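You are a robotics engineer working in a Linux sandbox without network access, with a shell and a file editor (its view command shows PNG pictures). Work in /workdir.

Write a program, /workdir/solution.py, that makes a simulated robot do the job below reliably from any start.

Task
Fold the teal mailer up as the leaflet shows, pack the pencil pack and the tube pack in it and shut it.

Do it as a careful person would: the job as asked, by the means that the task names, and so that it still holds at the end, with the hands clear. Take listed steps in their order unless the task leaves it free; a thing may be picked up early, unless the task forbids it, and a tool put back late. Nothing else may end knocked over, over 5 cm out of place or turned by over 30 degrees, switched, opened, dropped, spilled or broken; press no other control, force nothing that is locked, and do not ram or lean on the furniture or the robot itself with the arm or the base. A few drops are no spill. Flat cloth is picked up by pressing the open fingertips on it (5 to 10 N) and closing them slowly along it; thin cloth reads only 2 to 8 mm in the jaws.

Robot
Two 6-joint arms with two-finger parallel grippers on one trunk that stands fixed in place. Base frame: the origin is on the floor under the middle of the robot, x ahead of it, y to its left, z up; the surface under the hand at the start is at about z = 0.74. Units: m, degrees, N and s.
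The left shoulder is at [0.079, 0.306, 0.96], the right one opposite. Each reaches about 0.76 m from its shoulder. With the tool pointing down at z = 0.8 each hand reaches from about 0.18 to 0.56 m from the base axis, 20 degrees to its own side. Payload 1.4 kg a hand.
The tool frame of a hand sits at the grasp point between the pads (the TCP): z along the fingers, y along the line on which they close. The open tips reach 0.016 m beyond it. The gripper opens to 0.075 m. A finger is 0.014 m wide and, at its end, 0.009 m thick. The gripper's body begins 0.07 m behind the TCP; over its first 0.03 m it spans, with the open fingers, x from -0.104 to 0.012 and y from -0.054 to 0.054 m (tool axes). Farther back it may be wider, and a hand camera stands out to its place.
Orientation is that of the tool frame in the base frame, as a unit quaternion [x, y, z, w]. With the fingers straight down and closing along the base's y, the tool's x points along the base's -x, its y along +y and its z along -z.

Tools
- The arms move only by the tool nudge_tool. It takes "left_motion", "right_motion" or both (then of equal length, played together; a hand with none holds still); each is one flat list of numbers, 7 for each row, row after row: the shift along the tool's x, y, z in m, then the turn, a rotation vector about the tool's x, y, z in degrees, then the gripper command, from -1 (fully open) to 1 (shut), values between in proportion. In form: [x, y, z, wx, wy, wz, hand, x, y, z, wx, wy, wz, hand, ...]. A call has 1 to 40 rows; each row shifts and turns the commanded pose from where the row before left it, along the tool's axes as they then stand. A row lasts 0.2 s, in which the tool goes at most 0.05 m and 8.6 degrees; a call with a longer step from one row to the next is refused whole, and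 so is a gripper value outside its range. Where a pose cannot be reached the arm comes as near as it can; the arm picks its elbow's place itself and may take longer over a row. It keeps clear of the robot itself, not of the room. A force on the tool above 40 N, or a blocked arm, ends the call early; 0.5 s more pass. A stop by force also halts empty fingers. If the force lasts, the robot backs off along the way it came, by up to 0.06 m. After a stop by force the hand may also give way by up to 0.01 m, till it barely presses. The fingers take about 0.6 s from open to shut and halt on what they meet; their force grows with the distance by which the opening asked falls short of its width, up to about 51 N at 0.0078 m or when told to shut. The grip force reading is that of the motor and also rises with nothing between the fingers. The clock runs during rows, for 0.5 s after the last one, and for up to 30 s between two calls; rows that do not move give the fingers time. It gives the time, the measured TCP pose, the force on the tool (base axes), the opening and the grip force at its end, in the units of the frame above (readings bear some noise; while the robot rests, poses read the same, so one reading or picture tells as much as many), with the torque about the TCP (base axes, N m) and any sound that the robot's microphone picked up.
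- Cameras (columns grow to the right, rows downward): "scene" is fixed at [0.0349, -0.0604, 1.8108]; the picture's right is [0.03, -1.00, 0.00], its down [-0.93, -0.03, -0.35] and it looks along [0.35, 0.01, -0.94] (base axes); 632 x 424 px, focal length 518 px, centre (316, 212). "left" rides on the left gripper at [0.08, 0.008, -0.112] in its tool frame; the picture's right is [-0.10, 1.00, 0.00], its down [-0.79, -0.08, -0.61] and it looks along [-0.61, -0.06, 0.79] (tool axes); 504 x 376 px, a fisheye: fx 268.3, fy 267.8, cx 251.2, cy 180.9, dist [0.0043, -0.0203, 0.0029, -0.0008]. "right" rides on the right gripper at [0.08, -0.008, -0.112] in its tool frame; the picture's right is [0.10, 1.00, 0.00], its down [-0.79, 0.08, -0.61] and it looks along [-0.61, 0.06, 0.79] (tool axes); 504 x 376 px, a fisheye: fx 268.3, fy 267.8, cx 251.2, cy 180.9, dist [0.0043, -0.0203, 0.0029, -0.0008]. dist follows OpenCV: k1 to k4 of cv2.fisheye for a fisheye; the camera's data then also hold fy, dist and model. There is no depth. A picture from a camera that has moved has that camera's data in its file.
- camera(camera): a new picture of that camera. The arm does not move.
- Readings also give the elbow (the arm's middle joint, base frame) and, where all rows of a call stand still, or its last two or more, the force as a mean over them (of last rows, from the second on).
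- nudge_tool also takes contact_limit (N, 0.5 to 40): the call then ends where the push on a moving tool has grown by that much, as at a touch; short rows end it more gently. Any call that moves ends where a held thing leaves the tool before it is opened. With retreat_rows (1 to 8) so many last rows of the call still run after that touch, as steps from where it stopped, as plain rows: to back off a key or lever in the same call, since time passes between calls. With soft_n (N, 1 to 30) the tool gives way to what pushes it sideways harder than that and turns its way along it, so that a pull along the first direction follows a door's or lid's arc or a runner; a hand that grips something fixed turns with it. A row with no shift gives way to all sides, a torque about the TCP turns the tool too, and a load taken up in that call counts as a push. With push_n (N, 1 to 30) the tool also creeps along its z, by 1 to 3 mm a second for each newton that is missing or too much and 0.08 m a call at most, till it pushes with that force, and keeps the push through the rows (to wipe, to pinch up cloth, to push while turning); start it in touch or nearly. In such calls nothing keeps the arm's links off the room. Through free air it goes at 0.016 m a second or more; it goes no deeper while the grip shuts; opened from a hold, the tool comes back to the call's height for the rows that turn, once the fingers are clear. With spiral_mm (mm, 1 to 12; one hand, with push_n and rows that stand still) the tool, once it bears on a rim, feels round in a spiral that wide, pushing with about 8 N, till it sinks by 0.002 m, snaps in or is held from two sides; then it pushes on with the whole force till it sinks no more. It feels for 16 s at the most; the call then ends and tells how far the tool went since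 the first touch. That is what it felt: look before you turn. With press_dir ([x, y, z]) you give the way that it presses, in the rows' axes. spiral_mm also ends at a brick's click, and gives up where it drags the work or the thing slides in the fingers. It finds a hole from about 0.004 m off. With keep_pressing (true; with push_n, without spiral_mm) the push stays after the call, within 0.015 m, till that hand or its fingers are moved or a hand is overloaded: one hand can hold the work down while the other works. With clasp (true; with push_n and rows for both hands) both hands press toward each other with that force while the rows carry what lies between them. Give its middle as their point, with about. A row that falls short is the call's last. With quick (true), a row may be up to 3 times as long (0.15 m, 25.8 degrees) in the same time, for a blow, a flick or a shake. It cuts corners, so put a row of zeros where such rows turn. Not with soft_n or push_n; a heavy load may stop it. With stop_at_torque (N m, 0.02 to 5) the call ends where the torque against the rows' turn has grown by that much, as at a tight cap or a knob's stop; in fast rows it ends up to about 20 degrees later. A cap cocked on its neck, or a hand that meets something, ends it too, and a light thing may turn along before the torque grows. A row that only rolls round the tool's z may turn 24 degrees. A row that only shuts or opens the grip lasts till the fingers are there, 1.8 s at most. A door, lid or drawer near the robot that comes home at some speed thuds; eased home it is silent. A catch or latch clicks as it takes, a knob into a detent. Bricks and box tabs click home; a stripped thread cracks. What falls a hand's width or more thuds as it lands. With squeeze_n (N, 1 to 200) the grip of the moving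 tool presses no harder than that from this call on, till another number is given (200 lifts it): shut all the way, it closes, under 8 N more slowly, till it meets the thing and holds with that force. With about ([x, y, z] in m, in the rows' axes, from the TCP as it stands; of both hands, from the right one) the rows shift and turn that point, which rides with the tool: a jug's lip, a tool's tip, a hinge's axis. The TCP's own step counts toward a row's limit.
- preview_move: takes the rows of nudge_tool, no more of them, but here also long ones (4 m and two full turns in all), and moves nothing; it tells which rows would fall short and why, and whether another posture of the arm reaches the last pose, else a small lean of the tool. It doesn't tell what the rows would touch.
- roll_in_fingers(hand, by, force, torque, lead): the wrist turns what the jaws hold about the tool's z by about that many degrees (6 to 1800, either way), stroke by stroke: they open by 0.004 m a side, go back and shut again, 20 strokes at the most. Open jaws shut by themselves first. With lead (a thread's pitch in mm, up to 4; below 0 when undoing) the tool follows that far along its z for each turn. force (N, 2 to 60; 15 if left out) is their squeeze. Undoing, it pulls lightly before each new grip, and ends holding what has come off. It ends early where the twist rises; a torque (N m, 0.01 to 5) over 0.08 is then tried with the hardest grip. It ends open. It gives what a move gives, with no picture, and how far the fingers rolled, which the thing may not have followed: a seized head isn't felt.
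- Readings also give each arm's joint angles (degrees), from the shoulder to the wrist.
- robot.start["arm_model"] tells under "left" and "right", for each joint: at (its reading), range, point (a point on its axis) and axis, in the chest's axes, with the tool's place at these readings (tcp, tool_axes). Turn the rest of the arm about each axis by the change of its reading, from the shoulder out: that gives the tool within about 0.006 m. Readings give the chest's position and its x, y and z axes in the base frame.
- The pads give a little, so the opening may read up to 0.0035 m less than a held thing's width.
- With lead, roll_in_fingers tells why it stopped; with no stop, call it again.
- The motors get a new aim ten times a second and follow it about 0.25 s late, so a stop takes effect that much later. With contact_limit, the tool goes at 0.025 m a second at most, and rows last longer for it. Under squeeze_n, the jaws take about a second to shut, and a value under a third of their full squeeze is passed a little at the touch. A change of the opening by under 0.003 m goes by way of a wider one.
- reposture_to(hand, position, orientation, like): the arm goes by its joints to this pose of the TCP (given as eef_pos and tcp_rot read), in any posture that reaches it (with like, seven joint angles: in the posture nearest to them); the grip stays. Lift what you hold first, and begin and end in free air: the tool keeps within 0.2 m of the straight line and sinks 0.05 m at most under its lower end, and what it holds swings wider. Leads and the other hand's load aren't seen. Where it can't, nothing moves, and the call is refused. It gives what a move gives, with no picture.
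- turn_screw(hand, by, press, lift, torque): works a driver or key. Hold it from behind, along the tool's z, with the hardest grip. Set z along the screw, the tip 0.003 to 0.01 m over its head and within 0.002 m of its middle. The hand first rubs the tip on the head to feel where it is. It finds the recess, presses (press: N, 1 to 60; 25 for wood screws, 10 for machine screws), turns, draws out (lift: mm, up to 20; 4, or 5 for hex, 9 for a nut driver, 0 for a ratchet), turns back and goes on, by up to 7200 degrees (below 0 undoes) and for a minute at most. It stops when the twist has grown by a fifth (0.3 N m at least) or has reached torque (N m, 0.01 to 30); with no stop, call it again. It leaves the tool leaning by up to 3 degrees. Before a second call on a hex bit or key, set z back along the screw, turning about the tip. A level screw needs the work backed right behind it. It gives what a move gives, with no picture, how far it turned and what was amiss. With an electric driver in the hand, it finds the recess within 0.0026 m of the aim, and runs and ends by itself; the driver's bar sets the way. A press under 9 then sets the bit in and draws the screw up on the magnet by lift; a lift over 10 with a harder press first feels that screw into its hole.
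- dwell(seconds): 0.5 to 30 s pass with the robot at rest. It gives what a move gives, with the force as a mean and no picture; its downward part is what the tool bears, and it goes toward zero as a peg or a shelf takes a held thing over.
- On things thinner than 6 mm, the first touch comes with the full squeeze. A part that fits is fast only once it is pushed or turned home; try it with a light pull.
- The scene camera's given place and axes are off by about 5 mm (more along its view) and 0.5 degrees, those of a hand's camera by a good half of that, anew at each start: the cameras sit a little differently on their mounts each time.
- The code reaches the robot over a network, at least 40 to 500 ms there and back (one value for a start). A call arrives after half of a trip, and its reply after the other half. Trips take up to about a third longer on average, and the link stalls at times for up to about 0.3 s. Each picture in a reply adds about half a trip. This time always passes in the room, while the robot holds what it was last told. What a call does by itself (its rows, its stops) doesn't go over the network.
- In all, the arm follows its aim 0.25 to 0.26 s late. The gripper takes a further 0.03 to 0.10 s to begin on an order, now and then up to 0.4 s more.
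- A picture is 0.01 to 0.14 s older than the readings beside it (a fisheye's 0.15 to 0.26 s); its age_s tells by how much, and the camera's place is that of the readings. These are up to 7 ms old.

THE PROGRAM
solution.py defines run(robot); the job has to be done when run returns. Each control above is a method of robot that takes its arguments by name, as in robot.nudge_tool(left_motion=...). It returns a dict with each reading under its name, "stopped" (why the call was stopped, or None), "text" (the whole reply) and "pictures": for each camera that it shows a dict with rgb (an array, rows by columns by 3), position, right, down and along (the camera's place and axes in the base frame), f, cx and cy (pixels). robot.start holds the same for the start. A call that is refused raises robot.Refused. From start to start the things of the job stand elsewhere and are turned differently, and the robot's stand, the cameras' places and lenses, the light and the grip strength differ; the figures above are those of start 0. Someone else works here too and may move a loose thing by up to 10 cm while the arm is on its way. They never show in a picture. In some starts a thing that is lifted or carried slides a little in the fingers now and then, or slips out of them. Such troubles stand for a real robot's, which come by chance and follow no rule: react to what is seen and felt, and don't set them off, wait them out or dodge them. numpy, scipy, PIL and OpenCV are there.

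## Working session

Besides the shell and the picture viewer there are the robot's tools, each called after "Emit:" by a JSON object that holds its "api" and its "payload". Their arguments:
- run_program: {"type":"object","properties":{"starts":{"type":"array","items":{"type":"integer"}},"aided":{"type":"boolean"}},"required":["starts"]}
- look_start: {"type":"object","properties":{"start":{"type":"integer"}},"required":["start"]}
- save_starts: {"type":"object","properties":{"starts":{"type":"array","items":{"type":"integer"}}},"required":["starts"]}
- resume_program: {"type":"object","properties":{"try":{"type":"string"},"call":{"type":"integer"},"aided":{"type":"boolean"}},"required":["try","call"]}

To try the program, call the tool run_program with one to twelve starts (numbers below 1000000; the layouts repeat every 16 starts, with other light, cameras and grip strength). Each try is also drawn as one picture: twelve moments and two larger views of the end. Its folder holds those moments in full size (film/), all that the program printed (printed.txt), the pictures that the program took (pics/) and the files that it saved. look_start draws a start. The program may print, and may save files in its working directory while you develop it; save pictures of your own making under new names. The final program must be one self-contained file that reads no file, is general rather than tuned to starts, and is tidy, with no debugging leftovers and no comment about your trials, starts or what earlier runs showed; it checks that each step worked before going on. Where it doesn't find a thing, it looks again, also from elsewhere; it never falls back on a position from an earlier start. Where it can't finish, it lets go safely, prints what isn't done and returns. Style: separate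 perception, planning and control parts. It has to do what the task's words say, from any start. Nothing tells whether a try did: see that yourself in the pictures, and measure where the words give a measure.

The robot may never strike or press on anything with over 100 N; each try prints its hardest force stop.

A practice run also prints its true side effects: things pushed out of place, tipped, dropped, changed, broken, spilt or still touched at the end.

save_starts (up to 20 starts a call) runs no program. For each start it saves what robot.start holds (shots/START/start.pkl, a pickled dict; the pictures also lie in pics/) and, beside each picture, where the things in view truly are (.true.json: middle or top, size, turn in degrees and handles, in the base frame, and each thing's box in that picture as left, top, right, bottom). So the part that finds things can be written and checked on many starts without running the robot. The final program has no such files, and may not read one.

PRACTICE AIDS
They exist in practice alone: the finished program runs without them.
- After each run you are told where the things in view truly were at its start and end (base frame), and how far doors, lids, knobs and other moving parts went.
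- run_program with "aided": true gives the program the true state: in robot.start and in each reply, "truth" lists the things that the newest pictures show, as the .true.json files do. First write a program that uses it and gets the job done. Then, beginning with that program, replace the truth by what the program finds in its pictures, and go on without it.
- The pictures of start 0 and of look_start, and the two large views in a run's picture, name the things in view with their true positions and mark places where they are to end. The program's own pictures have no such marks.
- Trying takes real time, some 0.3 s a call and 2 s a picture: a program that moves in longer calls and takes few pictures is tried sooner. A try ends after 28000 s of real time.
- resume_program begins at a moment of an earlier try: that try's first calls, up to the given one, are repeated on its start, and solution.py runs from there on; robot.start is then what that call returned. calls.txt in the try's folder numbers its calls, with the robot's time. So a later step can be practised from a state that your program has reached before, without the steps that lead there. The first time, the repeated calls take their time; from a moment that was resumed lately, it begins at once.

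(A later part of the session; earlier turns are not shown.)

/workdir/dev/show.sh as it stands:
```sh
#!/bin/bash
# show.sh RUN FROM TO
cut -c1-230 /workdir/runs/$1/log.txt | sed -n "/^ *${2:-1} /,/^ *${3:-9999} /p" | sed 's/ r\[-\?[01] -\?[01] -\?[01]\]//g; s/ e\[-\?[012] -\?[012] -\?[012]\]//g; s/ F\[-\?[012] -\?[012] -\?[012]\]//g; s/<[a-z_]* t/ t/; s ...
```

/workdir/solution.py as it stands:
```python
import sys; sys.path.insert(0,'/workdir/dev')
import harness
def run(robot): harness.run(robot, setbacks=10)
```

```bash
cd /workdir && for r in runs/088_* runs/089_*; do echo "== $r"; grep -n -A1 "clamp:11\|clamp:12" $r/log.txt | grep -B2 -A1 "|L.*|R" | grep "clamp:12" | cut -c1-220 | sed 's/ r\[-\?[01] -\?[01] -\?[01]\]//g; s/ e\[-\?[012] -\?[012] -\?[012]\]//g; s/ F\[-\?[012] -\?[012] -\?[012]\]//g; s/<[a-z_]* t/ t/; s/ g0\b//g'; done
```

```text
== runs/088_start1007
128:114 clamp:12 t273/442 [390 -24 -179] lid=2 tuck=59 |L[20 -29 -0] e[0 -8 -3] r[-2 0 1] F[-0 -0 11] w0.0 g46 |R[0 222 32] w2.0 g27 
== runs/088_start49
120:107 clamp:12 t278/411 [388 -34 -180] tuck=60 |L[22 -33 1] e[2 -10 -2] r[-2 -0 -0] F[1 -2 11] w0.0 g35 |R[-1 222 31] e[-1 -3 1] w1.6 g50 
== runs/088_start51
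139:125 clamp:12 t300/487 [385 -32 178] front=61 lid=3 tuck=58 |L[23 -31 -2] e[2 -11 -5] r[-2 -1 0] F[1 -0 9] w0.0 g40 |R[1 221 33] e[1 -3 2] w1.7 g51 
== runs/088_start57
132:118 clamp:12 t288/431 [388 -25 -180] lid=2 tuck=58 |L[20 -30 -1] e[-0 -8 -4] F[2 0 10] w0.0 g40 |R[2 222 33] w2.2 g25 
== runs/088_start63
151:137 clamp:12 t359/507 [391 -30 -180] lid=2 tuck=59 |L[21 -31 0] e[1 -10 -3] r[-3 0 0] F[-0 -3 11] w0.0 g45 |R[-1 222 32] w1.8 g27 
== runs/088_start64
148:134 clamp:12 t360/497 [388 -38 180] tuck=59 |L[20 -30 -1] e[-0 -7 -5] r[-2 0 0] F[0 1 6] w0.2 g38 |R[-1 222 33] e[-1 -2 3] w1.3 g51 
== runs/088_start71
128:115 clamp:12 t306/461 [369 -45 -180] tuck=60 |L[22 -31 3] e[2 -8 -0] r[-2 -0 0] F[1 -2 13] w0.0 g44 |R[-2 223 34] e[-2 -1 4] w1.5 g59 
== runs/088_start76
118:105 clamp:12 t265/410 [395 -25 179] lid=3 tuck=58 |L[22 -30 -1] e[2 -9 -4] r[-2 0 0] F[0 -0 9] w0.0 g43 |R[1 221 32] e[1 -4 1] w1.9 g23 
== runs/088_start78
181:165 clamp:12 t395/572 [392 -37 -179] lid=2 tuck=58 |L[19 -32 -1] e[1 -9 -4] r[-2 -0 0] F[0 -1 9] w0.2 g45 |R[1 222 33] e[1 -3 2] w2.0 g24 
== runs/088_start80
162:148 clamp:12 t333/479 [385 -37 -180] tuck=59 |L[23 -31 1] e[2 -9 -3] r[-2 -1 1] F[1 -2 11] w0.0 g35 |R[-2 221 32] e[-2 -3 2] w1.5 g51 
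== runs/089_start100
152:136 clamp:12 t370/774 [376 37 0] lid=2 tuck=58 |L[0 222 32] e[0 -3 2] w2.1 g24 |R[-22 -30 2] e[-1 -12 -1] r[-3 0 -0] F[-1 -3 13] w0.0 g43 
== runs/089_start101
129:116 clamp:12 t292/572 [374 -35 179] lid=2 tuck=59 |L[22 -32 0] e[2 -11 -3] r[-3 -0 -0] F[0 -2 12] w0.0 g45 |R[2 224 34] e[2 -1 3] w1.5 g58 
== runs/089_start1013
137:122 clamp:12 t313/609 [378 -26 179] lid=2 tuck=59 |L[22 -32 -3] e[2 -11 -6] r[-3 0 0] F[2 -0 7] w0.0 g42 |R[1 222 33] e[1 -3 2] w1.7 g34 
== runs/089_start102
164:150 clamp:12 t417/828 [369 -34 179] lid=2 tuck=60 |L[21 -31 -1] e[1 -9 -4] r[-3 -0 0] F[-0 -3 11] w0.0 g38 |R[1 223 32] w1.7 g52 
== runs/089_start105
144:132 clamp:12 t348/693 [393 -20 179] lid=3 out+=-0 tuck=58 |L[22 -29 0] e[2 -7 -3] r[-2 -0 -0] F[1 -0 10] w0.0 g42 |R[0 223 33] e[0 -1 3] w1.7 g40 
== runs/089_start106
108:97 clamp:12 t255/539 [402 32 -1] lid=2 tuck=58 |L[1 222 34] e[1 -2 3] w2.1 g25 |R[-23 -31 1] e[-3 -9 -2] r[-2 0 -0] F[-1 -2 12] w0.0 g40 
== runs/089_start107
107:94 clamp:12 t236/525 [390 -35 -180] front=60 tuck=50 |L[17 -24 3] e[-3 -3 -0] w0.0 |R[-1 229 26] e[-1 5 -4] r[-11 -0 -0] w1.5 g51 {'stopped': 'stopped in row 4 (left hand
108:SETBACK clamp:12<crease_back stopped in row 4 (left hand): the force on the tool passed its limit at 40 N (the readings are from after the stop); the commanded pose is now the measured one
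126:112 clamp:12 t283/605 [390 -37 180] lid=2 tuck=60 |L[24 -22 -1] e[4 -2 -4] F[-1 -0 9] w0.0 g37 |R[-0 222 32] w1.8 g51 
== runs/089_start108
118:105 clamp:12 t270/557 [391 -31 -180] front=59 tuck=51 |L[19 -25 6] e[-1 -4 3] w0.0 |R[2 227 26] e[2 2 -4] r[-10 -0 0] w1.9 g58 {'stopped': 'stopped in row 5 (left hand)
119:SETBACK clamp:12<crease_back stopped in row 5 (left hand): the force on the tool passed its limit at 40 N (the readings are from after the stop); the commanded pose is now the measured one
137:123 clamp:12 t320/628 [390 -33 -180] tuck=59 |L[22 -23 0] e[2 -2 -3] F[0 0 9] w0.0 g44 |R[-1 222 33] e[-1 -3 2] w1.5 g58 
== runs/089_start109
160:145 clamp:12 t340/644 [387 -27 179] lid=3 tuck=58 |L[22 -29 -1] e[1 -8 -4] r[-2 -0 -0] F[1 -2 10] w0.0 g46 |R[-0 223 32] w2.0 g24 
== runs/089_start110
131:117 clamp:12 t325/692 [391 -37 -180] lid=2 tuck=59 |L[19 -32 0] e[0 -9 -3] r[-2 -0 0] F[-1 -0 9] w0.0 g45 |R[1 223 33] e[1 -2 3] w1.8 g23 
== runs/089_start96
151:137 clamp:12 t384/731 [385 -37 180] front=61 tuck=60 |L[21 -32 0] e[1 -9 -3] r[-2 -0 0] F[2 -2 11] w0.1 g38 |R[0 222 33] e[0 -3 2] w1.6 g51 
== runs/089_start97
106:93 clamp:12 t262/619 [388 -27 179] front=61 lid=3 tuck=59 |L[21 -31 -1] e[1 -9 -4] r[-2 0 -0] F[0 -1 10] w0.1 g35 |R[2 223 32] w2.1 g23 
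```

```bash
cd /workdir && cat dev/harness.py; sed -n 104,107p runs/089_start107/log.txt; grep -n "^ *9[0-5]\b" runs/089_start107/calls.txt | cut -c1-300
```

```text
"""dev harness: logs truth against belief, saves views and states"""
import os
for v in ('OMP_NUM_THREADS','OPENBLAS_NUM_THREADS'): os.environ[v]='1'
import sys,pickle,copyreg,time,traceback,inspect,os
sys.path.insert(0,'/workdir/dev')
import program as pg
from program import *
from PIL import Image
cv2.setNumThreads(1)
NAMES={'front wall':'front','back wall':'back','lid':'lid','tuck flap':'tuck'}
for a,t in (('right','+'),('left','-')):
    NAMES.update({f'{a} front ear':'front ear'+t,f'{a} back ear':'back ear'+t,f'{a} lid wing':'wing'+t,f'{a} outer wall':'outer'+t,f'{a} wall top':'top'+t,f'{a} inner wall':'inner'+t})
SHORT=lambda k:k.replace('front ear','fe').replace('back ear','be').replace('outer','out').replace('inner','in')
def get_pack(n): return next(p for p in PACKS if p.name==n)
copyreg.pickle(Pack,lambda p:(get_pack,(p.name,)))
f0=lambda v:'['+' '.join('%.0f'%x for x in v)+']'
def overlay(s,x,o=None,match=None,scale=1.25,text=''):
    if o is None: o,_=s.outline(x); match=np.ones(len(o.pixels))
    im=s.picture.rgb.copy(); edge=cv2.Canny(s.clear.astype(np.uint8)*255,50,100)>0; im[edge]=(90,90,255)
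    im=cv2.resize(im,None,fx=scale,fy=scale,interpolation=cv2.INTER_CUBIC)
    for p,m,c in zip(o.pixels,match,o.crease):
        cv2.circle(im,tuple(int(round(a)) for a in (p+.5)*scale-.5),1,((255,255,0) if not c else (255,255,255)) if m>.4 else (255,0,0),-1)
    cv2.putText(im,text,(4,14),0,.5,(255,255,0)); return im
def sheet(ims,cols,out):
    h=max(i.shape[0] for i in ims); w=max(i.shape[1] for i in ims); S=np.zeros((h*((len(ims)+cols-1)//cols),w*cols,3),np.uint8)
    for k,i in enumerate(ims): S[k//cols*h:k//cols*h+i.shape[0],k%cols*w:k%cols*w+i.shape[1]]=i
    Image.fromarray(S).save(out)
class Stop(BaseException): pass
SKIP={'need','_call','move_together','call','_take','go','view','look','learn','attempt','run','<lambda>','<listcomp>','<genexpr>','hooked'}
def where():
    f=sys._getframe(1); out=[]
    while f:
        if f.f_code.co_filename.endswith(('program.py','solution.py')) and f.f_code.co_name not in SKIP and f.f_code.co_qualname!='Rig.move': out.append((f.f_code.co_name,f.f_lineno-f.f_code.co_firstlineno))
        f=f.f_back
    return '<'.join('%s:%d'%o if k==0 else o[0] for k,o in enumerate(out[:2]))
class Spy:
    def __init__(s,r):
        s.r=r; s.start=r.start; s.n=0; s.ang={}; s.shown={}; s.M=None; s.tilt=0; s.things={}; s.last=r.start; s.Refused=r.Refused; s.rig=None
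        s.file=open('log.txt','w',buffering=1); s.note(r.start); s.pics={}; s.pending=None; s.wall={}
    def say(s,*a): print(*a,file=s.file)
    def note(s,res):
        s.fresh=set()
        for t in res.get('truth',[]):
            n=t['name'].replace('teal mailer ',''); s.things[n]=t
            if n in NAMES: s.ang[NAMES[n]]=t['now']; s.fresh.add(NAMES[n])
            if n=='teal mailer': s.M=table_pose(*t['centre'][:2],t['yaw']); s.tilt=t['tilt']
        if 'left_eef_pos' in res: s.last=res
    def packs(s):
        out=''
        for p in PACKS:
            t=s.things.get(p.name)
            if t and s.M is not None:
                c=np.array(t['centre']); l=apply(inverse(s.M),c)
                out+=' %s%s'%(p.name[:3],f0([*l*1e3,wrap(t['yaw']-yaw_of(s.M),180),t.get('tilt',0)])+'in' if np.hypot(*l[:2])<.09 else f0([*c*1e3,t['yaw'],t.get('tilt',0)]))
        return out
    def state(s,full=False):
        if s.M is None: return ''
        ang=' '.join('%s=%.0f%s'%(SHORT(k),v,'' if k in s.fresh else '*') for k,v in sorted(s.ang.items()) if (abs(v)>1.5 if full else abs(v-s.shown.get(k,0))>1.5))
        s.shown.update({k:v for k,v in s.ang.items() if abs(v-s.shown.get(k,0))>1.5})
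        pk=s.packs(); new=full or pk!=s.shown.get('pk'); s.shown['pk']=pk
        return f0([*s.M[:2,3]*1e3,yaw_of(s.M)])+('' if not s.tilt else 'tilt%d'%s.tilt)+' '+ang+(pk if new else '')
    def __getattr__(s,k):
        def call(**kw):
            w0=time.time()
            try: res=getattr(s.r,k)(**kw)
            except s.r.Refused as e: s.n+=1; s.say(s.n,where(),'REFUSED',e); raise
            s.n+=1; s.note(res); s.wall[k]=s.wall.get(k,0)+time.time()-w0
            extra={a:b for a,b in res.items() if b and not a.startswith(('left_','right_','chest','left joints','right joints')) and a not in('taken','time','text','pictures','truth') and not a.startswith(('stops so','head pan'))}
            if k=='camera': s.pics[kw['camera']]=(s.n,res['pictures'][kw['camera']])
            else: s.pending=(s.n,where(),[h for h in HANDS if h+'_motion' in kw],extra)
            return {a:b for a,b in res.items() if a!='truth'}
        return call
def hook(cls,name):
    def deco(fn):
        orig=getattr(cls,name)
        def hooked(*a,**k): return fn(orig,*a,**k)
        setattr(cls,name,hooked)
    return deco
@hook(Fit,'__init__')
def _(orig,f,s,x,P,o,m): orig(f,s,x,P,o,m); f.outline,f.match=o,m
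def install(cfg,spy):
    @hook(Rig,'_take')
    def _(orig,rig,reply):
        want={h:a.way for h,a in rig.arms.items()}
        try: return orig(rig,reply)
        finally:
            n,w,hands,extra=spy.pending; M=rig.M; out=[]
            for h,a in rig.arms.items():
                if h in hands or np.linalg.norm(want[h].force)>3:
                    p=want[h].point; now=apply(inverse(M)@a.pose,p); wish=apply(inverse(M)@want[h].T,p)
                    out.append('|%s%s e%s r%s F%s w%.1f g%.0f'%(h[0].upper(),f0(now*1e3),f0((now-wish)*1e3),f0(np.degrees(M[:3,:3].T@log_rot(a.pose[:3,:3]@want[h].T[:3,:3].T))),f0(M[:3,:3].T@a.force),a.width*1e3,reply[h+'_gripper_force']))
            spy.say(n,w,'t%.0f/%.0f'%(reply['time'],time.time()-cfg['t0']),spy.state(),*out,extra or '')
    @hook(Rig,'view')
    def _(orig,rig,camera):
        v=orig(rig,camera); v.n,data=spy.pics[camera]; v.camera=camera
        os.makedirs('views',exist_ok=True)
        pickle.dump(dict(data=data,arms=v.arms,hand=v.hand,mount=v.mount,belief=rig.belief,room=rig.room,ang=dict(spy.ang),fresh=spy.fresh,M=spy.M,tilt=spy.tilt,things=dict(spy.things),where=where()),open('views/%03d.pkl'%v.n,'wb'))
        return v
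    orig_track=pg.track
    def track(belief,view,*a):
        t0=time.process_time(); fit=orig_track(belief,view,*a); dt=time.process_time()-t0
        b=copy.deepcopy(belief); b.x,b.P=fit.x,fit.P; err=''
        if spy.M is not None:
            D=inverse(spy.M)@b.place()
            err='dM'+f0([*D[:2,3]*1e3,yaw_of(D)])+' '+' '.join('%s %.0f/%.0f'%(SHORT(k),b.angle(k),v) for k,v in sorted(spy.ang.items()) if abs(b.angle(k)-v)>4 and (k in spy.fresh))
        spy.say('  ',view.n,'LOOK',view.camera,where(),'good' if fit.good else 'sound' if fit.sound else 'BAD','n%.0f s%.2f a%.2f'%(fit.support,fit.share,fit.agreement),'loc'+f0(fit.x[40:43]*1e3),err,fit.amiss or '','%.1fs'%dt)
        Image.fromarray(overlay(fit.sighting,fit.x,fit.outline,fit.match,1.25 if view.hand else 1,'%d %s'%(view.n,where()))).save('views/%03d.jpg'%view.n,quality=88)
        return fit
    pg.track=track
    @hook(Rig,'choose')
    def _(orig,rig,hand,*g):
        merits=[]; f=Sighting.fit
        def fit(s,r): x=f(s,r); merits.append(x); return x
        Sighting.fit=fit
        try: k=orig(rig,hand,*g); return k
        finally:
            Sighting.fit=f; best=max(merits,key=lambda x:x.merit); D=inverse(spy.M)@rig.M
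            spy.say('  ',spy.n,'CHOOSE',hand,where(),[round(x.merit) for x in merits],'n%.0f s%.2f a%.2f'%(best.support,best.share,best.agreement),'dM'+f0([*D[:2,3]*1e3,yaw_of(D)]))
            Image.fromarray(overlay(best.sighting,best.x,best.outline,best.match,1.25,'%d %s'%(spy.n,where()))).save('views/%03d.jpg'%spy.n,quality=88)
    orig_find=pg.find_pack
    def find_pack(sighting,pack,*a,**k):
        t0=time.process_time(); P,q=orig_find(sighting,pack,*a,**k); t=spy.things.get(pack.name)
        spy.say('  ',spy.n,'PACK',pack.name,sighting.hand,where(),'q%.2f'%q,f0([*P[:3,3]*1e3,yaw_of(P)]),'err'+f0([*(P[:2,3]-t['centre'][:2])*1e3,wrap(yaw_of(P)-t['yaw'],180)]) if t else '','%.1fs'%(time.process_time()-t0))
        return P,q
    pg.find_pack=find_pack
    @hook(Room,'chart')
    def _(orig,room,s): orig(room,s); spy.say('   ROOM edge %.3f foot %.3f'%(room.edge,room.foot),room.leaflet[:2,1].round(2))
    @hook(Porter,'plan')
    def _(orig,porter,M,goals):
        t0=time.process_time(); hop,goal=orig(porter,M,goals); d=lambda h:h and (h.name,h.hand,h.sense,h.along,h.pitch)
        spy.say('   HOP pinch',d(hop.pinch),'hold',d(hop.handle),hop.standing,hop.angle,'to',f0([*hop.path[-1][:2,3]*1e3,yaw_of(hop.path[-1])]),'goal',f0([*goal[:2,3]*1e3,yaw_of(goal)]),'margin %.0f'%hop.margin,'%.1fs'%(time.process_time()-t0))
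        return hop,goal
    @hook(Setback,'__init__')
    def _(orig,e,*a):
        orig(e,*a); e.where=where()
    @hook(Job,'attempt')
    def _(orig,job,name,step):
        save(job,spy,'step%d.pkl'%job.done); line='STEP %d %s call %d t%.0f wall %.0f'%(job.done,name,spy.n,spy.last['time'],time.time()-cfg['t0'])
        spy.say(line,spy.state(True)); cfg['trail'].append('%d@%d'%(job.done,spy.n))
        if job.done>=cfg.get('until',99): raise Stop()
        def watched():
            try: return step()
            except Exception as e:
                if not isinstance(e,Setback): e.where=traceback.format_exc()[-700:]
                spy.say('SETBACK',e.where,e); print('call',spy.n,e.where,spy.state(True)); cfg['setbacks']=cfg.get('setbacks',0)-1
                if cfg['setbacks']<0: print('SETBACK',e); raise Stop()
                raise
        return orig(job,name,watched)
    for cls,names in ((Flaps,'pinch tip_up clamp hop crease_front crease_back'),(Sides,'hold_front hold_wall pin turn_ears stand_back_wall roll_wall press_ridge'),(Packs,'take'),(Lid,'stand turn_wing lower press_down square')):
        for name in names.split():
            def wrapper(orig,obj,*a,name=name,**k):
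                save(cfg['job'],spy,'s%03d_%s.pkl'%(spy.n,name),[x for x in a if not callable(x)]); return orig(obj,*a,**k)
            if hasattr(cls,name): hook(cls,name)(wrapper)
def save(job,spy,name,args=()):
    robot,job.rig.robot=job.rig.robot,None
    pickle.dump(dict(job=job,n=spy.n,ang=spy.ang,M=spy.M,things=spy.things,args=args),open(name,'wb')); job.rig.robot=robot
def run(robot,**cfg):
    spy=Spy(robot); spy.say(time.ctime()); cfg['t0']=time.time(); cfg['trail']=[]; install(cfg,spy)
    try:
        if cfg.get('resume'):
            d=pickle.load(open('/workdir/runs/'+cfg['resume'],'rb')); job=d['job']; job.rig.robot=spy; spy.n=d['n']
            spy.ang={**d['ang'],**spy.ang}; spy.things={**d['things'],**spy.things}; spy.M=d['M'] if spy.M is None else spy.M
            if 'left_eef_pos' in robot.start:
                for a in job.rig.arms.values(): a.take(robot.start)
            else: spy.last=dict(time=0)
        else: job=Job(spy)
        cfg['job']=job; job.spy_args=d.get('args') if cfg.get('resume') else None
        cfg.get('main',Job.run)(job)
    except Stop: pass
    except Exception:
        tb=traceback.format_exc(); spy.say(tb); print(tb[-900:])
    spy.say('END',spy.state(True)); print('END',' '.join(cfg['trail']),'n',spy.n,'t%.0f wall%.0f'%(spy.last['time'],time.time()-cfg['t0']),spy.state(True))
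    spy.say('wall',{k:round(v) for k,v in spy.wall.items()},'cpu %.0f'%time.process_time(),'rss',__import__('resource').getrusage(0).ru_maxrss//1000)
91 approach:7<clamp t230/511 [389 -34 -180]  |L[21 -30 -3] e[1 -10 -6] r[-2 0 0] F[-0 -0 11] w0.0 g39 |R[3 274 22] e[3 -1 -0] r[-1 -0 -0] F[-0 0 0] w35.9 g0 
   92 LOOK right approach:8<clamp good n93 s0.75 a0.95 loc[-0 1 0] dM[6 -0 0] front 68/64  2.3s
93 clamp:11<crease_back t234/523 [389 -34 -180]  |L[21 -31 -3] e[1 -10 -6] r[-2 0 0] F[1 -1 11] w0.0 g39 |R[-0 244 14] e[-0 -1 1] r[-0 -0 -0] F[-2 1 -1] w35.9 g0 
94 clamp:12<crease_back t236/525 [390 -35 -180] front=60 tuck=50 |L[17 -24 3] e[-3 -3 -0] r[-1 0 0] F[-1 -0 1] w0.0 g0 |R[-1 229 26] e[-1 5 -4] r[-11 -0 -0] F[-1 1 0] w1.5 g51 {'stopped': 'stopped in row 4 (left hand): the force on the tool passed its limit at 40 N (the readings are from after the stop); the commanded pose is now the measured one', 'stopped in row 4 (left hand)': 'the force on the tool passed its limit at 40 N (the readings are from after the stop); the commanded pose is now the measured one'}
90:90 226.4 s nudge_tool
91:91 229.8 s nudge_tool
92:92 229.9 s camera
93:93 234.2 s nudge_tool
94:94 235.5 s nudge_tool
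95:95 238.2 s nudge_tool
```

```bash
cd /workdir && grep -n "SETBACK" runs/089_*/log.txt | cut -c1-200; echo; bash dev/show.sh 089_start101 1 62
```

```text
runs/089_start100/log.txt:44:SETBACK bend:2<release the left hand fell short: row 1 (row 1: the arm would meet the robot's body; short by 0.009 m and 1.0 degrees)
runs/089_start101/log.txt:274:SETBACK set_aside:5<park stopped in row 4 (right hand): the held thing left the tool; the commanded pose is now the measured one
runs/089_start101/log.txt:291:SETBACK lift:4<set_aside stopped in row 2 (right hand): the held thing left the tool; the commanded pose is now the measured one
runs/089_start1013/log.txt:25:SETBACK take:29<set_aside the pencil pack is not in the jaws
runs/089_start1013/log.txt:290:SETBACK take:29<set_aside the tube pack is not in the jaws
runs/089_start107/log.txt:108:SETBACK clamp:12<crease_back stopped in row 4 (left hand): the force on the tool passed its limit at 40 N (the readings are from after the stop); the commanded pose is no
runs/089_start108/log.txt:119:SETBACK clamp:12<crease_back stopped in row 5 (left hand): the force on the tool passed its limit at 40 N (the readings are from after the stop); the commanded pose is no
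runs/089_start109/log.txt:268:SETBACK seat:10<double_up stopped in row 5 (right hand): the force on the tool passed its limit at 40 N (the readings are from after the stop); the commanded pose is now 
runs/089_start109/log.txt:287:SETBACK stow:11<put_in stopped in row 23 (left hand): the held thing left the tool; the commanded pose is now the measured one
runs/089_start110/log.txt:249:SETBACK take:29<stow the pencil pack is not in the jaws

1 retire:6 t3/4 [521 -236 157]  |L[302 270 235] w74.9 |R[300 -270 233] w75.0 
   ROOM edge 0.304 foot 0.717 [-0.   -0.45]
   2 LOOK scene find_things:11 good n94 s0.92 a0.96 dM[1 -4 0]   3.1s
   4 LOOK right find_things:11 good n160 s0.95 a0.99 dM[0 -6 0]   3.2s
   3 LOOK left find_things:11 good n53 s0.88 a0.99 dM[0 -5 0]   2.5s
   ROOM edge 0.300 foot 0.709 [ 0.   -0.44]
   4 PACK pencil pack None find:11<find_things q0.42 [374 171 740 84] err[-1 0 -3] 3.5s
   4 PACK pencil pack right find:11<find_things q0.44 [370 158 740 84] err[-5 -13 -3] 3.5s
   4 PACK pencil pack left find:11<find_things q0.44 [374 178 740 86] err[-1 7 -1] 3.5s
5 retire:6 t28/150 [521 -236 157]  |R[144 233 232] w75.0 
6 inspect:5 t31/151 [521 -236 157]  |L[297 -299 120] e[5 1 -4] w74.9 
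   7 PACK pencil pack left spot:6<inspect q0.93 [382 172 742 87] err[7 1 -0] 1.0s
   7 PACK tube pack None find:11<find_things q0.99 [609 -471 740 70] err[4 4 1] 3.3s
   7 PACK tube pack right find:11<find_things q0.96 [607 -467 740 70] err[2 8 1] 3.5s
   7 PACK tube pack left find:11<find_things q0.37 [361 -395 740 135] err[-244 80 66] 3.5s
STEP 1 stand the front wall call 7 t31 wall 212 [521 -236 157]  pen[375 171 748 87 0] tub[605 -475 748 69 0]
   HOP pinch ('front', 'right', -1, -60, 0) hold ('front', 'right', -1, -30, -20) True 88 to [380 -100 -175] goal [380 -100 -175] margin 14 1.0s
8 take:8 t46/225 [521 -236 157]  |L[289 -315 78] e[3 2 -5] w74.9 
   9 PACK pencil pack left spot:6<take q0.92 [383 174 742 87] err[8 3 0] 1.0s
10 take:19 t49/234 [521 -236 157]  |L[287 -319 15] w70.1 
11 take:21 t51/235 [521 -236 157]  |L[291 -320 2] e[5 -0 -0] F[1 1 6] w70.0 
12 take:23 t55/238 [521 -236 157]  pen[377 171 749 87 0] tub[605 -475 748 69 0] |L[283 -320 10] w38.0 g28 
13 lift:4 t56/239 [521 -236 157]  pen[378 171 773 87 1] tub[605 -475 748 69 0] |L[283 -320 35] w38.0 g28 
14 set_aside:5 t60/242 [521 -236 157]  pen[418 353 774 180 1] tub[605 -475 748 69 0] |L[322 -506 35] w37.9 g28 
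15 put:4 t61/244 [521 -236 157]  pen[415 353 755 180 0] tub[605 -475 748 69 0] |L[324 -505 17] w37.9 g27 
16 put:5 t63/245 [521 -236 157]  pen[413 352 748 180 0] tub[605 -475 748 69 0] |L[326 -504 9] e[2 1 3] F[-0 -1 6] w37.9 g27 
17 put:10 t66/248 [521 -236 157]  |L[326 -505 95] w74.6 
18 retire:6 t68/249 [521 -236 157]  |L[447 -489 237] w74.6 
19 approach:7 t72/251 [521 -236 157]  |R[60 -32 18] e[0 0 -4] F[4 3 1] w75.0 
   20 LOOK right approach:8<pinch good n95 s0.77 a0.99 dM[-4 -7 0]   2.4s
21 tip_up:6 t76/262 [521 -236 157]  |R[59 -32 11] w75.0 
22 tip_up:8 t78/263 [521 -236 157]  |R[57 -34 5] e[-3 -1 2] F[0 0 4] w74.9 
23 tip_up:10 t79/264 [521 -236 157]  |R[59 -36 2] r[-2 -1 -0] F[4 6 18] w74.7 
24 tip_up:21 t81/267 [521 -234 156]  |R[59 -38 2] e[-1 -4 1] r[-2 -0 0] F[2 1 17] w64.5 g5 
25 tip_up:24 t82/268 [521 -234 156]  |R[59 -38 1] e[-1 -4 0] r[-2 -0 0] F[1 3 22] w64.5 g6 
26 tip_up:25 t85/271 [521 -234 157] front=8 |R[58 -37 -0] F[0 -5 21] w61.4 g13 
27 tip_up:27 t88/276 [521 -234 157] front=0 |R[56 -31 -8] e[-4 5 -7] r[2 1 -0] F[-1 -6 16] w42.4 
28 tip_up:32 t90/277 [521 -234 157]  |R[55 -51 10] e[-5 -14 13] r[-3 1 1] F[1 -4 12] w73.8 
29 tip_up:34 t93/280 [519 -237 157]  |R[60 -36 68] F[3 2 0] w74.3 
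30 approach:7 t94/281 [519 -237 157]  |R[60 -33 23] w74.3 
   31 LOOK right approach:8<pinch good n90 s0.85 a0.99 dM[-6 -9 1] front 12/0  2.8s
32 tip_up:6 t99/288 [519 -237 157]  |R[59 -32 12] w74.3 
33 tip_up:8 t101/289 [519 -237 157]  |R[59 -33 7] e[-1 0 4] F[-1 0 4] w74.3 
34 tip_up:10 t102/290 [519 -237 157]  |R[59 -34 4] e[-1 -1 3] r[-2 -1 0] F[-1 6 18] w73.9 
35 tip_up:21 t104/293 [520 -236 157]  |R[58 -35 3] e[-2 -3 2] r[-2 -0 0] F[2 2 17] w67.1 g7 
36 tip_up:24 t105/295 [520 -236 157]  |R[58 -35 3] e[-2 -3 2] r[-2 -0 0] F[3 4 22] w67.1 g6 
37 tip_up:25 t106/297 [520 -236 157] front=7 |R[58 -32 1] e[-2 4 1] F[-1 -5 24] w64.8 g10 
38 tip_up:27 t111/303 [520 -235 157]  |R[56 -25 -8] e[-4 6 -6] F[-1 -5 17] w43.7 
39 tip_up:32 t113/305 [520 -235 157]  |R[55 -46 11] e[-5 -13 14] r[-4 1 0] F[0 -3 14] w73.6 
40 tip_up:34 t115/308 [517 -238 158]  |R[61 -32 68] F[3 3 -0] w74.5 
41 approach:7 t117/310 [517 -238 158]  |R[60 -34 22] w74.5 
   42 LOOK right approach:8<pinch good n84 s0.85 a0.99 dM[-6 -10 1] front 18/8  2.3s
43 tip_up:6 t121/317 [517 -238 158]  |R[61 -33 10] F[-2 -3 -0] w74.5 
44 tip_up:8 t122/318 [517 -238 158]  |R[60 -33 4] F[2 1 4] w74.4 
45 tip_up:10 t124/319 [517 -238 158]  |R[60 -34 1] r[-2 -1 0] F[1 3 17] w74.3 
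46 tip_up:21 t126/323 [518 -236 158]  |R[60 -35 1] r[-2 -1 0] F[-1 1 18] w64.0 g8 
47 tip_up:24 t127/324 [518 -236 158]  |R[60 -36 1] e[0 -3 -0] F[4 5 21] w63.9 g7 
48 tip_up:25 t129/327 [518 -236 158] front=16 |R[58 -34 -0] e[-2 4 -0] F[1 -4 22] w62.6 g12 
49 tip_up:27 t132/332 [518 -236 158] front=59 |R[58 -32 -4] e[-2 2 -4] F[-1 -5 16] w56.2 g7 
50 tip_up:32 t134/335 [516 -241 158] front=26 |R[56 -42 5] e[-4 -9 7] r[-2 1 0] F[1 -2 13] w74.1 
51 tip_up:34 t137/338 [515 -242 158]  |R[59 -33 69] w75.0 
52 approach:7 t138/340 [515 -242 158]  |R[59 -33 22] w75.0 
   53 LOOK right approach:8<pinch good n76 s0.80 a0.98 dM[-6 -11 2]   2.8s
54 tip_up:6 t143/349 [515 -242 158]  |R[60 -32 10] F[-3 -3 -1] w75.0 
55 tip_up:8 t144/351 [515 -242 158]  |R[58 -32 4] F[1 2 3] w75.0 
56 tip_up:10 t146/352 [515 -242 158]  |R[60 -34 0] F[2 4 18] w74.7 
57 tip_up:21 t149/357 [516 -240 158]  |R[59 -32 1] F[3 2 16] w56.9 
58 tip_up:24 t150/359 [516 -240 158] front=30 |R[60 -33 0] F[2 3 23] w54.7 g5 
59 tip_up:25 t151/361 [516 -240 158] front=52 |R[59 -31 -2] e[-1 8 -3] r[2 1 0] F[-1 -5 23] w43.9 g2 
60 tip_up:27 t155/367 [516 -240 158] front=85 |R[58 -35 -4] e[-2 -1 -3] F[0 -7 17] w42.7 
61 tip_up:32 t157/369 [516 -241 158] front=40 |R[56 -47 9] e[-4 -13 11] r[-3 1 1] F[1 -2 12] w74.1 
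62 tip_up:34 t159/372 [514 -243 159]  |R[61 -34 68] F[3 2 1] w75.3 
```

```bash
cd /workdir && cat src/b4_plans.py
```

```text
from b3_strokes import *

HOME = np.eye(4)
DEPTH = 18


class Stations:
    """Where the mailer lies for each part of the work; for side 1 the right hand folds the long walls."""

    def __init__(self, room, side):
        def ahead(wish, clearance, support=0.08):
            return min(max(wish, room.edge + support), room.foot - clearance)

        self.side = side
        self.front = table_pose(ahead(0.36, 0.225), -0.10 * side, -90 - 85 * side)
        self.back = table_pose(ahead(0.38, 0.225), -0.03 * side, -90 - 90 * side)
        self.sides = table_pose(ahead(0.375, 0.22, 0.066), 0, -90)
        self.lid = table_pose(ahead(0.395, 0.22), 0.025, -100)


def apart(A, B):
    """The distance and the turn between two poses on the table."""
    return np.linalg.norm(A[:2, 3] - B[:2, 3]), abs(wrap(yaw_of(A) - yaw_of(B)))


def slide(M, goal, shape, room):
    """Poses along the table from M to the goal that keep a mailer of this shape off the leaflet."""
    distance, degrees = apart(M, goal)
    count, poses = max(int(distance / 0.03), int(degrees / 10)) + 1, []
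    for t in np.arange(1, count + 1) / count:
        S = table_pose(*(M[:2, 3] * (1 - t) + goal[:2, 3] * t), yaw_of(M) + t * wrap(yaw_of(goal) - yaw_of(M)))
        beyond = (shape @ S[0, :3] - 0.8 * shape[:, 2]).max() + S[0, 3] - room.foot + 0.012
        poses.append(shifted(S, -EX * max(beyond, 0)))
    return poses


class Hop:
    """One carry of the mailer by a flap, which is first pinched up if it lies flat."""

    def __init__(self, pinch, handle, standing, angle, path, margin):
        self.pinch, self.handle, self.standing = pinch, handle, standing
        self.angle, self.path, self.margin = angle, path, margin


class Porter:
    """Plans how the mailer is carried to a goal by its flaps, in one hop or by way of a second hold."""

    PLACES = {"front": (-60, -30, 30, 60), "tuck": (-35, 0, 35), "front ear+": (-8,), "front ear-": (8,),
              "wing+": (-12,), "wing-": (12,)}
    COST = {"front": 0.0, "tuck": 0.4, "front ear": 0.6, "wing": 1.5}

    def __init__(self, belief, room):
        self.room, self.ways = room, {}
        self.places = self.PLACES if belief.angle("back") < 12 else {"front": (-30, 30)}
        self.angles = {name: belief.angle(name) for name in self.places}
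        self.shape = apply(inverse(belief.place()), belief.points())
        self.handles = {name: [Handle(name, hand, sense, along, pitch) for hand in HANDS for sense in (1, -1)
                               for along in self.places[name] for pitch in (-20, 0, 20)] for name in self.angles}

    def margin(self, handle, M, make, *settings):
        key = (handle, make.__name__, settings)
        if key not in self.ways:
            self.ways[key] = listed(make(HOME, *settings))
        return least_comfort(handle.hand, self.ways[key], M)

    def pinch(self, name, M):
        """The best handle for pinching a flap up with both fingers over the table, and its margin."""
        def margin(handle):
            tips = apply(M @ handle.frame, np.array([[handle.root, 0, 0], [handle.length + 14, 0, 0]]) * MM)[:, 0]
            support = min(tips.min() - self.room.edge, self.room.foot - 0.02 - tips.max()) / MM
            least = support if support < 0 else min(support, self.margin(handle, M, handle.pinch_ways))
            return min(least, 10 + least / 100) if handle.pitch else least

        return max(((margin(handle), handle) for handle in self.handles[name]), key=lambda option: option[0])

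    def holds(self, name, angle, M):
        """The ways to get hold of a flap at M, as hops that go nowhere yet."""
        margin, pinch = self.pinch(name, M) if angle < Handle.STANDING else (90, None)
        hops = []
        for standing in (True, False)[:1 + (name != "front" and angle < Handle.STANDING)]:
            lifted = angle >= (Handle.STANDING if standing else Handle.LOW)
            if lifted or margin > 0:
                entry = round(angle) if lifted else 42 if standing else 25
                hops += [Hop(None if lifted else pinch, handle, standing, held, [],
                             min(90 if lifted else margin,
                                 self.margin(handle, M, handle.entry, entry, DEPTH, standing)))
                         for handle in self.handles[name] if standing or not handle.pitch
                         for held in (62, 88)[standing:]]
        return [hop for hop in hops if hop.margin > 0]

    def along(self, hop, path):
        margin = hop.margin
        for M in path[::-2]:
            margin = min(margin, self.margin(hop.handle, M, hop.handle.held, hop.angle, DEPTH))
            if margin < 0:
                break
        return Hop(hop.pinch, hop.handle, hop.standing, hop.angle, path, margin)

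    def cost(self, hop, onward=90):
        margin = min(hop.margin, onward)
        strain = 0.3 * (hop.handle.name != "front" and hop.angle > 62) + abs(hop.handle.pitch) / 200
        return self.COST[hop.handle.name.strip("+-")] + strain + 8 / min(margin - 1, 25) if margin > 2 else np.inf

    def stopovers(self, M, goal):
        turn_by = wrap(yaw_of(goal) - yaw_of(M))
        for yaw in yaw_of(M) + np.sign(turn_by) * np.arange(0, abs(turn_by) + 1, 15):
            for x in (0.35, 0.39, 0.43, 0.47):
                for y in (-0.15, -0.075, 0, 0.075, 0.15):
                    path = slide(M, table_pose(x, y, yaw), self.shape, self.room)
                    points = apply(path[-1], self.shape)[:, 0]
                    if points.mean() > self.room.edge + 0.05 and points.min() > 0.12:
                        yield path

    def plan(self, M, goals):
        """The cheapest first hop, and the goal that it leads to."""
        holds = [hop for name, angle in self.angles.items() for hop in self.holds(name, angle, M)]
        options = []
        for goal in goals:
            path = slide(M, goal, self.shape, self.room)
            hops = [self.along(hop, path) for hop in holds]
            options += [(self.cost(hop) + (hop.handle.name != "front"), hop, goal)
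                        for hop in hops if hop.handle.name == "front"]
        if min((option[0] for option in options), default=np.inf) > 1.3:
            for goal in goals:
                for path in self.stopovers(M, goal):
                    hops = [hop for hop in (self.along(hop, path) for hop in holds) if hop.margin > 2]
                    rest = slide(path[-1], goal, self.shape, self.room)
                    for by_front in {hop.handle.name == "front" for hop in hops}:
                        second = self.holds("front", 45 if by_front else self.angles["front"], path[-1])
                        onward = max((self.along(hop, rest).margin for hop in second), default=0)
                        further = 0 if onward > 2 else 3 + apart(path[-1], goal)[1] / 30
                        extra = 1 + further + len(path) / 100
                        options += [(extra + self.cost(hop, 90 if further else onward), hop, goal)
                                    for hop in hops if (hop.handle.name == "front") == by_front]
        for cost, hop, goal in sorted(options, key=lambda option: option[0]):
            if cost < np.inf and self.clear(hop, M):
                return hop, goal
        raise Setback("no hand can carry the mailer from where it lies")

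    def clear(self, hop, M):
        leaflet = self.room.leaflet_points()
        ways = hop.handle.entry(M, 45 if hop.standing else 25, DEPTH, hop.standing)["near"]
        ways += [hop.handle.held(S, hop.angle, DEPTH) for S in hop.path]
        ways += hop.pinch.pinch_ways(M) if hop.pinch else []
        return all(thing_gap(way.T, way.opening, leaflet) > 0.01 for way in ways)


def working_area(M, path, stations, room):
    """Points on the table that the mailer and the fingers will pass over."""
    flat = mailer_points(HOME, np.zeros(len(PANELS) - 1))[::3]
    cross = np.vstack([flat[abs(flat[:, 1]) < 0.06], cuboid((-245, 245), (-30, 0, 30), (0,))])
    poses = [M] + path + slide(path[-1], stations.front, flat, room) + slide(stations.front, stations.back, flat, room)
    areas = [apply(S, flat) for S in poses] + [apply(stations.back, cuboid((-40, 0, 40), (300,), (0,)))]
    return np.vstack(areas + [apply(S, cross) for S in slide(stations.back, stations.sides, cross, room)])[:, :2]


def distance_to(area, pack, P):
    return cKDTree(area).query(pack.points(P)[:, :2])[0].min()


def parking_places(pack, P, area, room):
    """Places on the pack's side of the table, clear of the area and handy for its hand, the best first."""
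    side = np.sign(P[1, 3]) or 1
    taken = np.vstack([area, room.points(but=pack)[:, :2]])
    places = [table_pose(x, y * side, yaw) for x in np.arange(max(room.edge + 0.08, 0.34), 0.56, 0.04)
              for y in (0.26, 0.31, 0.36, 0.41, 0.46) for yaw in (0, 45, 90, 135)]
    tree = cKDTree(taken)

    def merit(Q):
        gap = tree.query(pack.points(Q)[:, :2])[0].min()
        return 8 * min(gap, 0.06) - np.hypot(Q[0, 3] - 0.42, abs(Q[1, 3]) - 0.33)

    return sorted(places, key=merit, reverse=True)[:12]


def in_mailer(P, margin=0.0):
    return abs(P[0, 3]) < 0.075 + margin and abs(P[1, 3]) < 0.045 + margin / 2


def berthed(pack, P):
    """Whether a pack, given in the mailer's frame, leaves room for the wings and the tuck flap."""
    u, v, _ = pack.points(P).T / MM
    return -64 < u.min() and u.max() < 70 and -30 < v.min() and P[2, 3] < pack.berth[2] + 0.01


class Transfer:
    """A hand's pose in a pack's frame before and after the jaws shut, and its pose where it sets the pack down."""

    def __init__(self, hand, pick, grip, place, margin):
        self.hand, self.pick, self.grip, self.place, self.margin = hand, pick, grip, place, margin


def plan_transfer(pack, P, places, points, opening, awkward=False):
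    """The best way to move a pack to one of the places; awkward grips, askew or off its middle, only if allowed."""
    def margin(hand, T, width):
        least = min(comfort(hand, Way(T)), comfort(hand, Way(shifted(T, UP * 0.045))), 25)
        return least if least < 3 else min(least, 2 * thing_gap(T, width, points) / MM + 8)

    options = []
    twists = [(0, 0, 0)] + list(itertools.product((0, -15, 15, -30, 30), (0, -10, 10), (0, -0.25, 0.25)))[1:] * awkward
    pitches = (-40, -25, -10, 0, 10, 25)
    for hand, roll, pitch, (skew, lean, along) in itertools.product(HANDS, (0, 180), pitches, twists):
        R = aim(0, 0, roll) @ turn(EY, pitch)
        grip = pose([along * pack.size[0], 0, 0.006 + 0.007 * sind(abs(pitch))] - R[:, 2] * TIP, R)
        pick = pose(R=turn(UP, skew) @ turn(EX, lean)) @ grip
        first = margin(hand, P @ pick, opening)
        strain = abs(pitch) / 8 + abs(skew) / 3 + abs(lean) / 2 + 16 * abs(along)
        for rank, half_turn in itertools.product(range(len(places) if first > 3 else 0), (0, 180)):
            place = places[rank] @ pose(R=turn(UP, half_turn)) @ grip
            if KINEMATICS[hand].margin(place) > 3:
                options.append((first - strain - rank / 2, Transfer(hand, pick, grip, place, first)))
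    best, best_score = None, -np.inf
    for bound, transfer in sorted(options, key=lambda option: -option[0]):
        if bound < best_score:
            break
        second = margin(transfer.hand, transfer.place, pack.size[1] + 0.008)
        score = bound - max(transfer.margin - second, 0)
        if second > 3 and score > best_score:
            best, best_score = transfer, score
    return best
```

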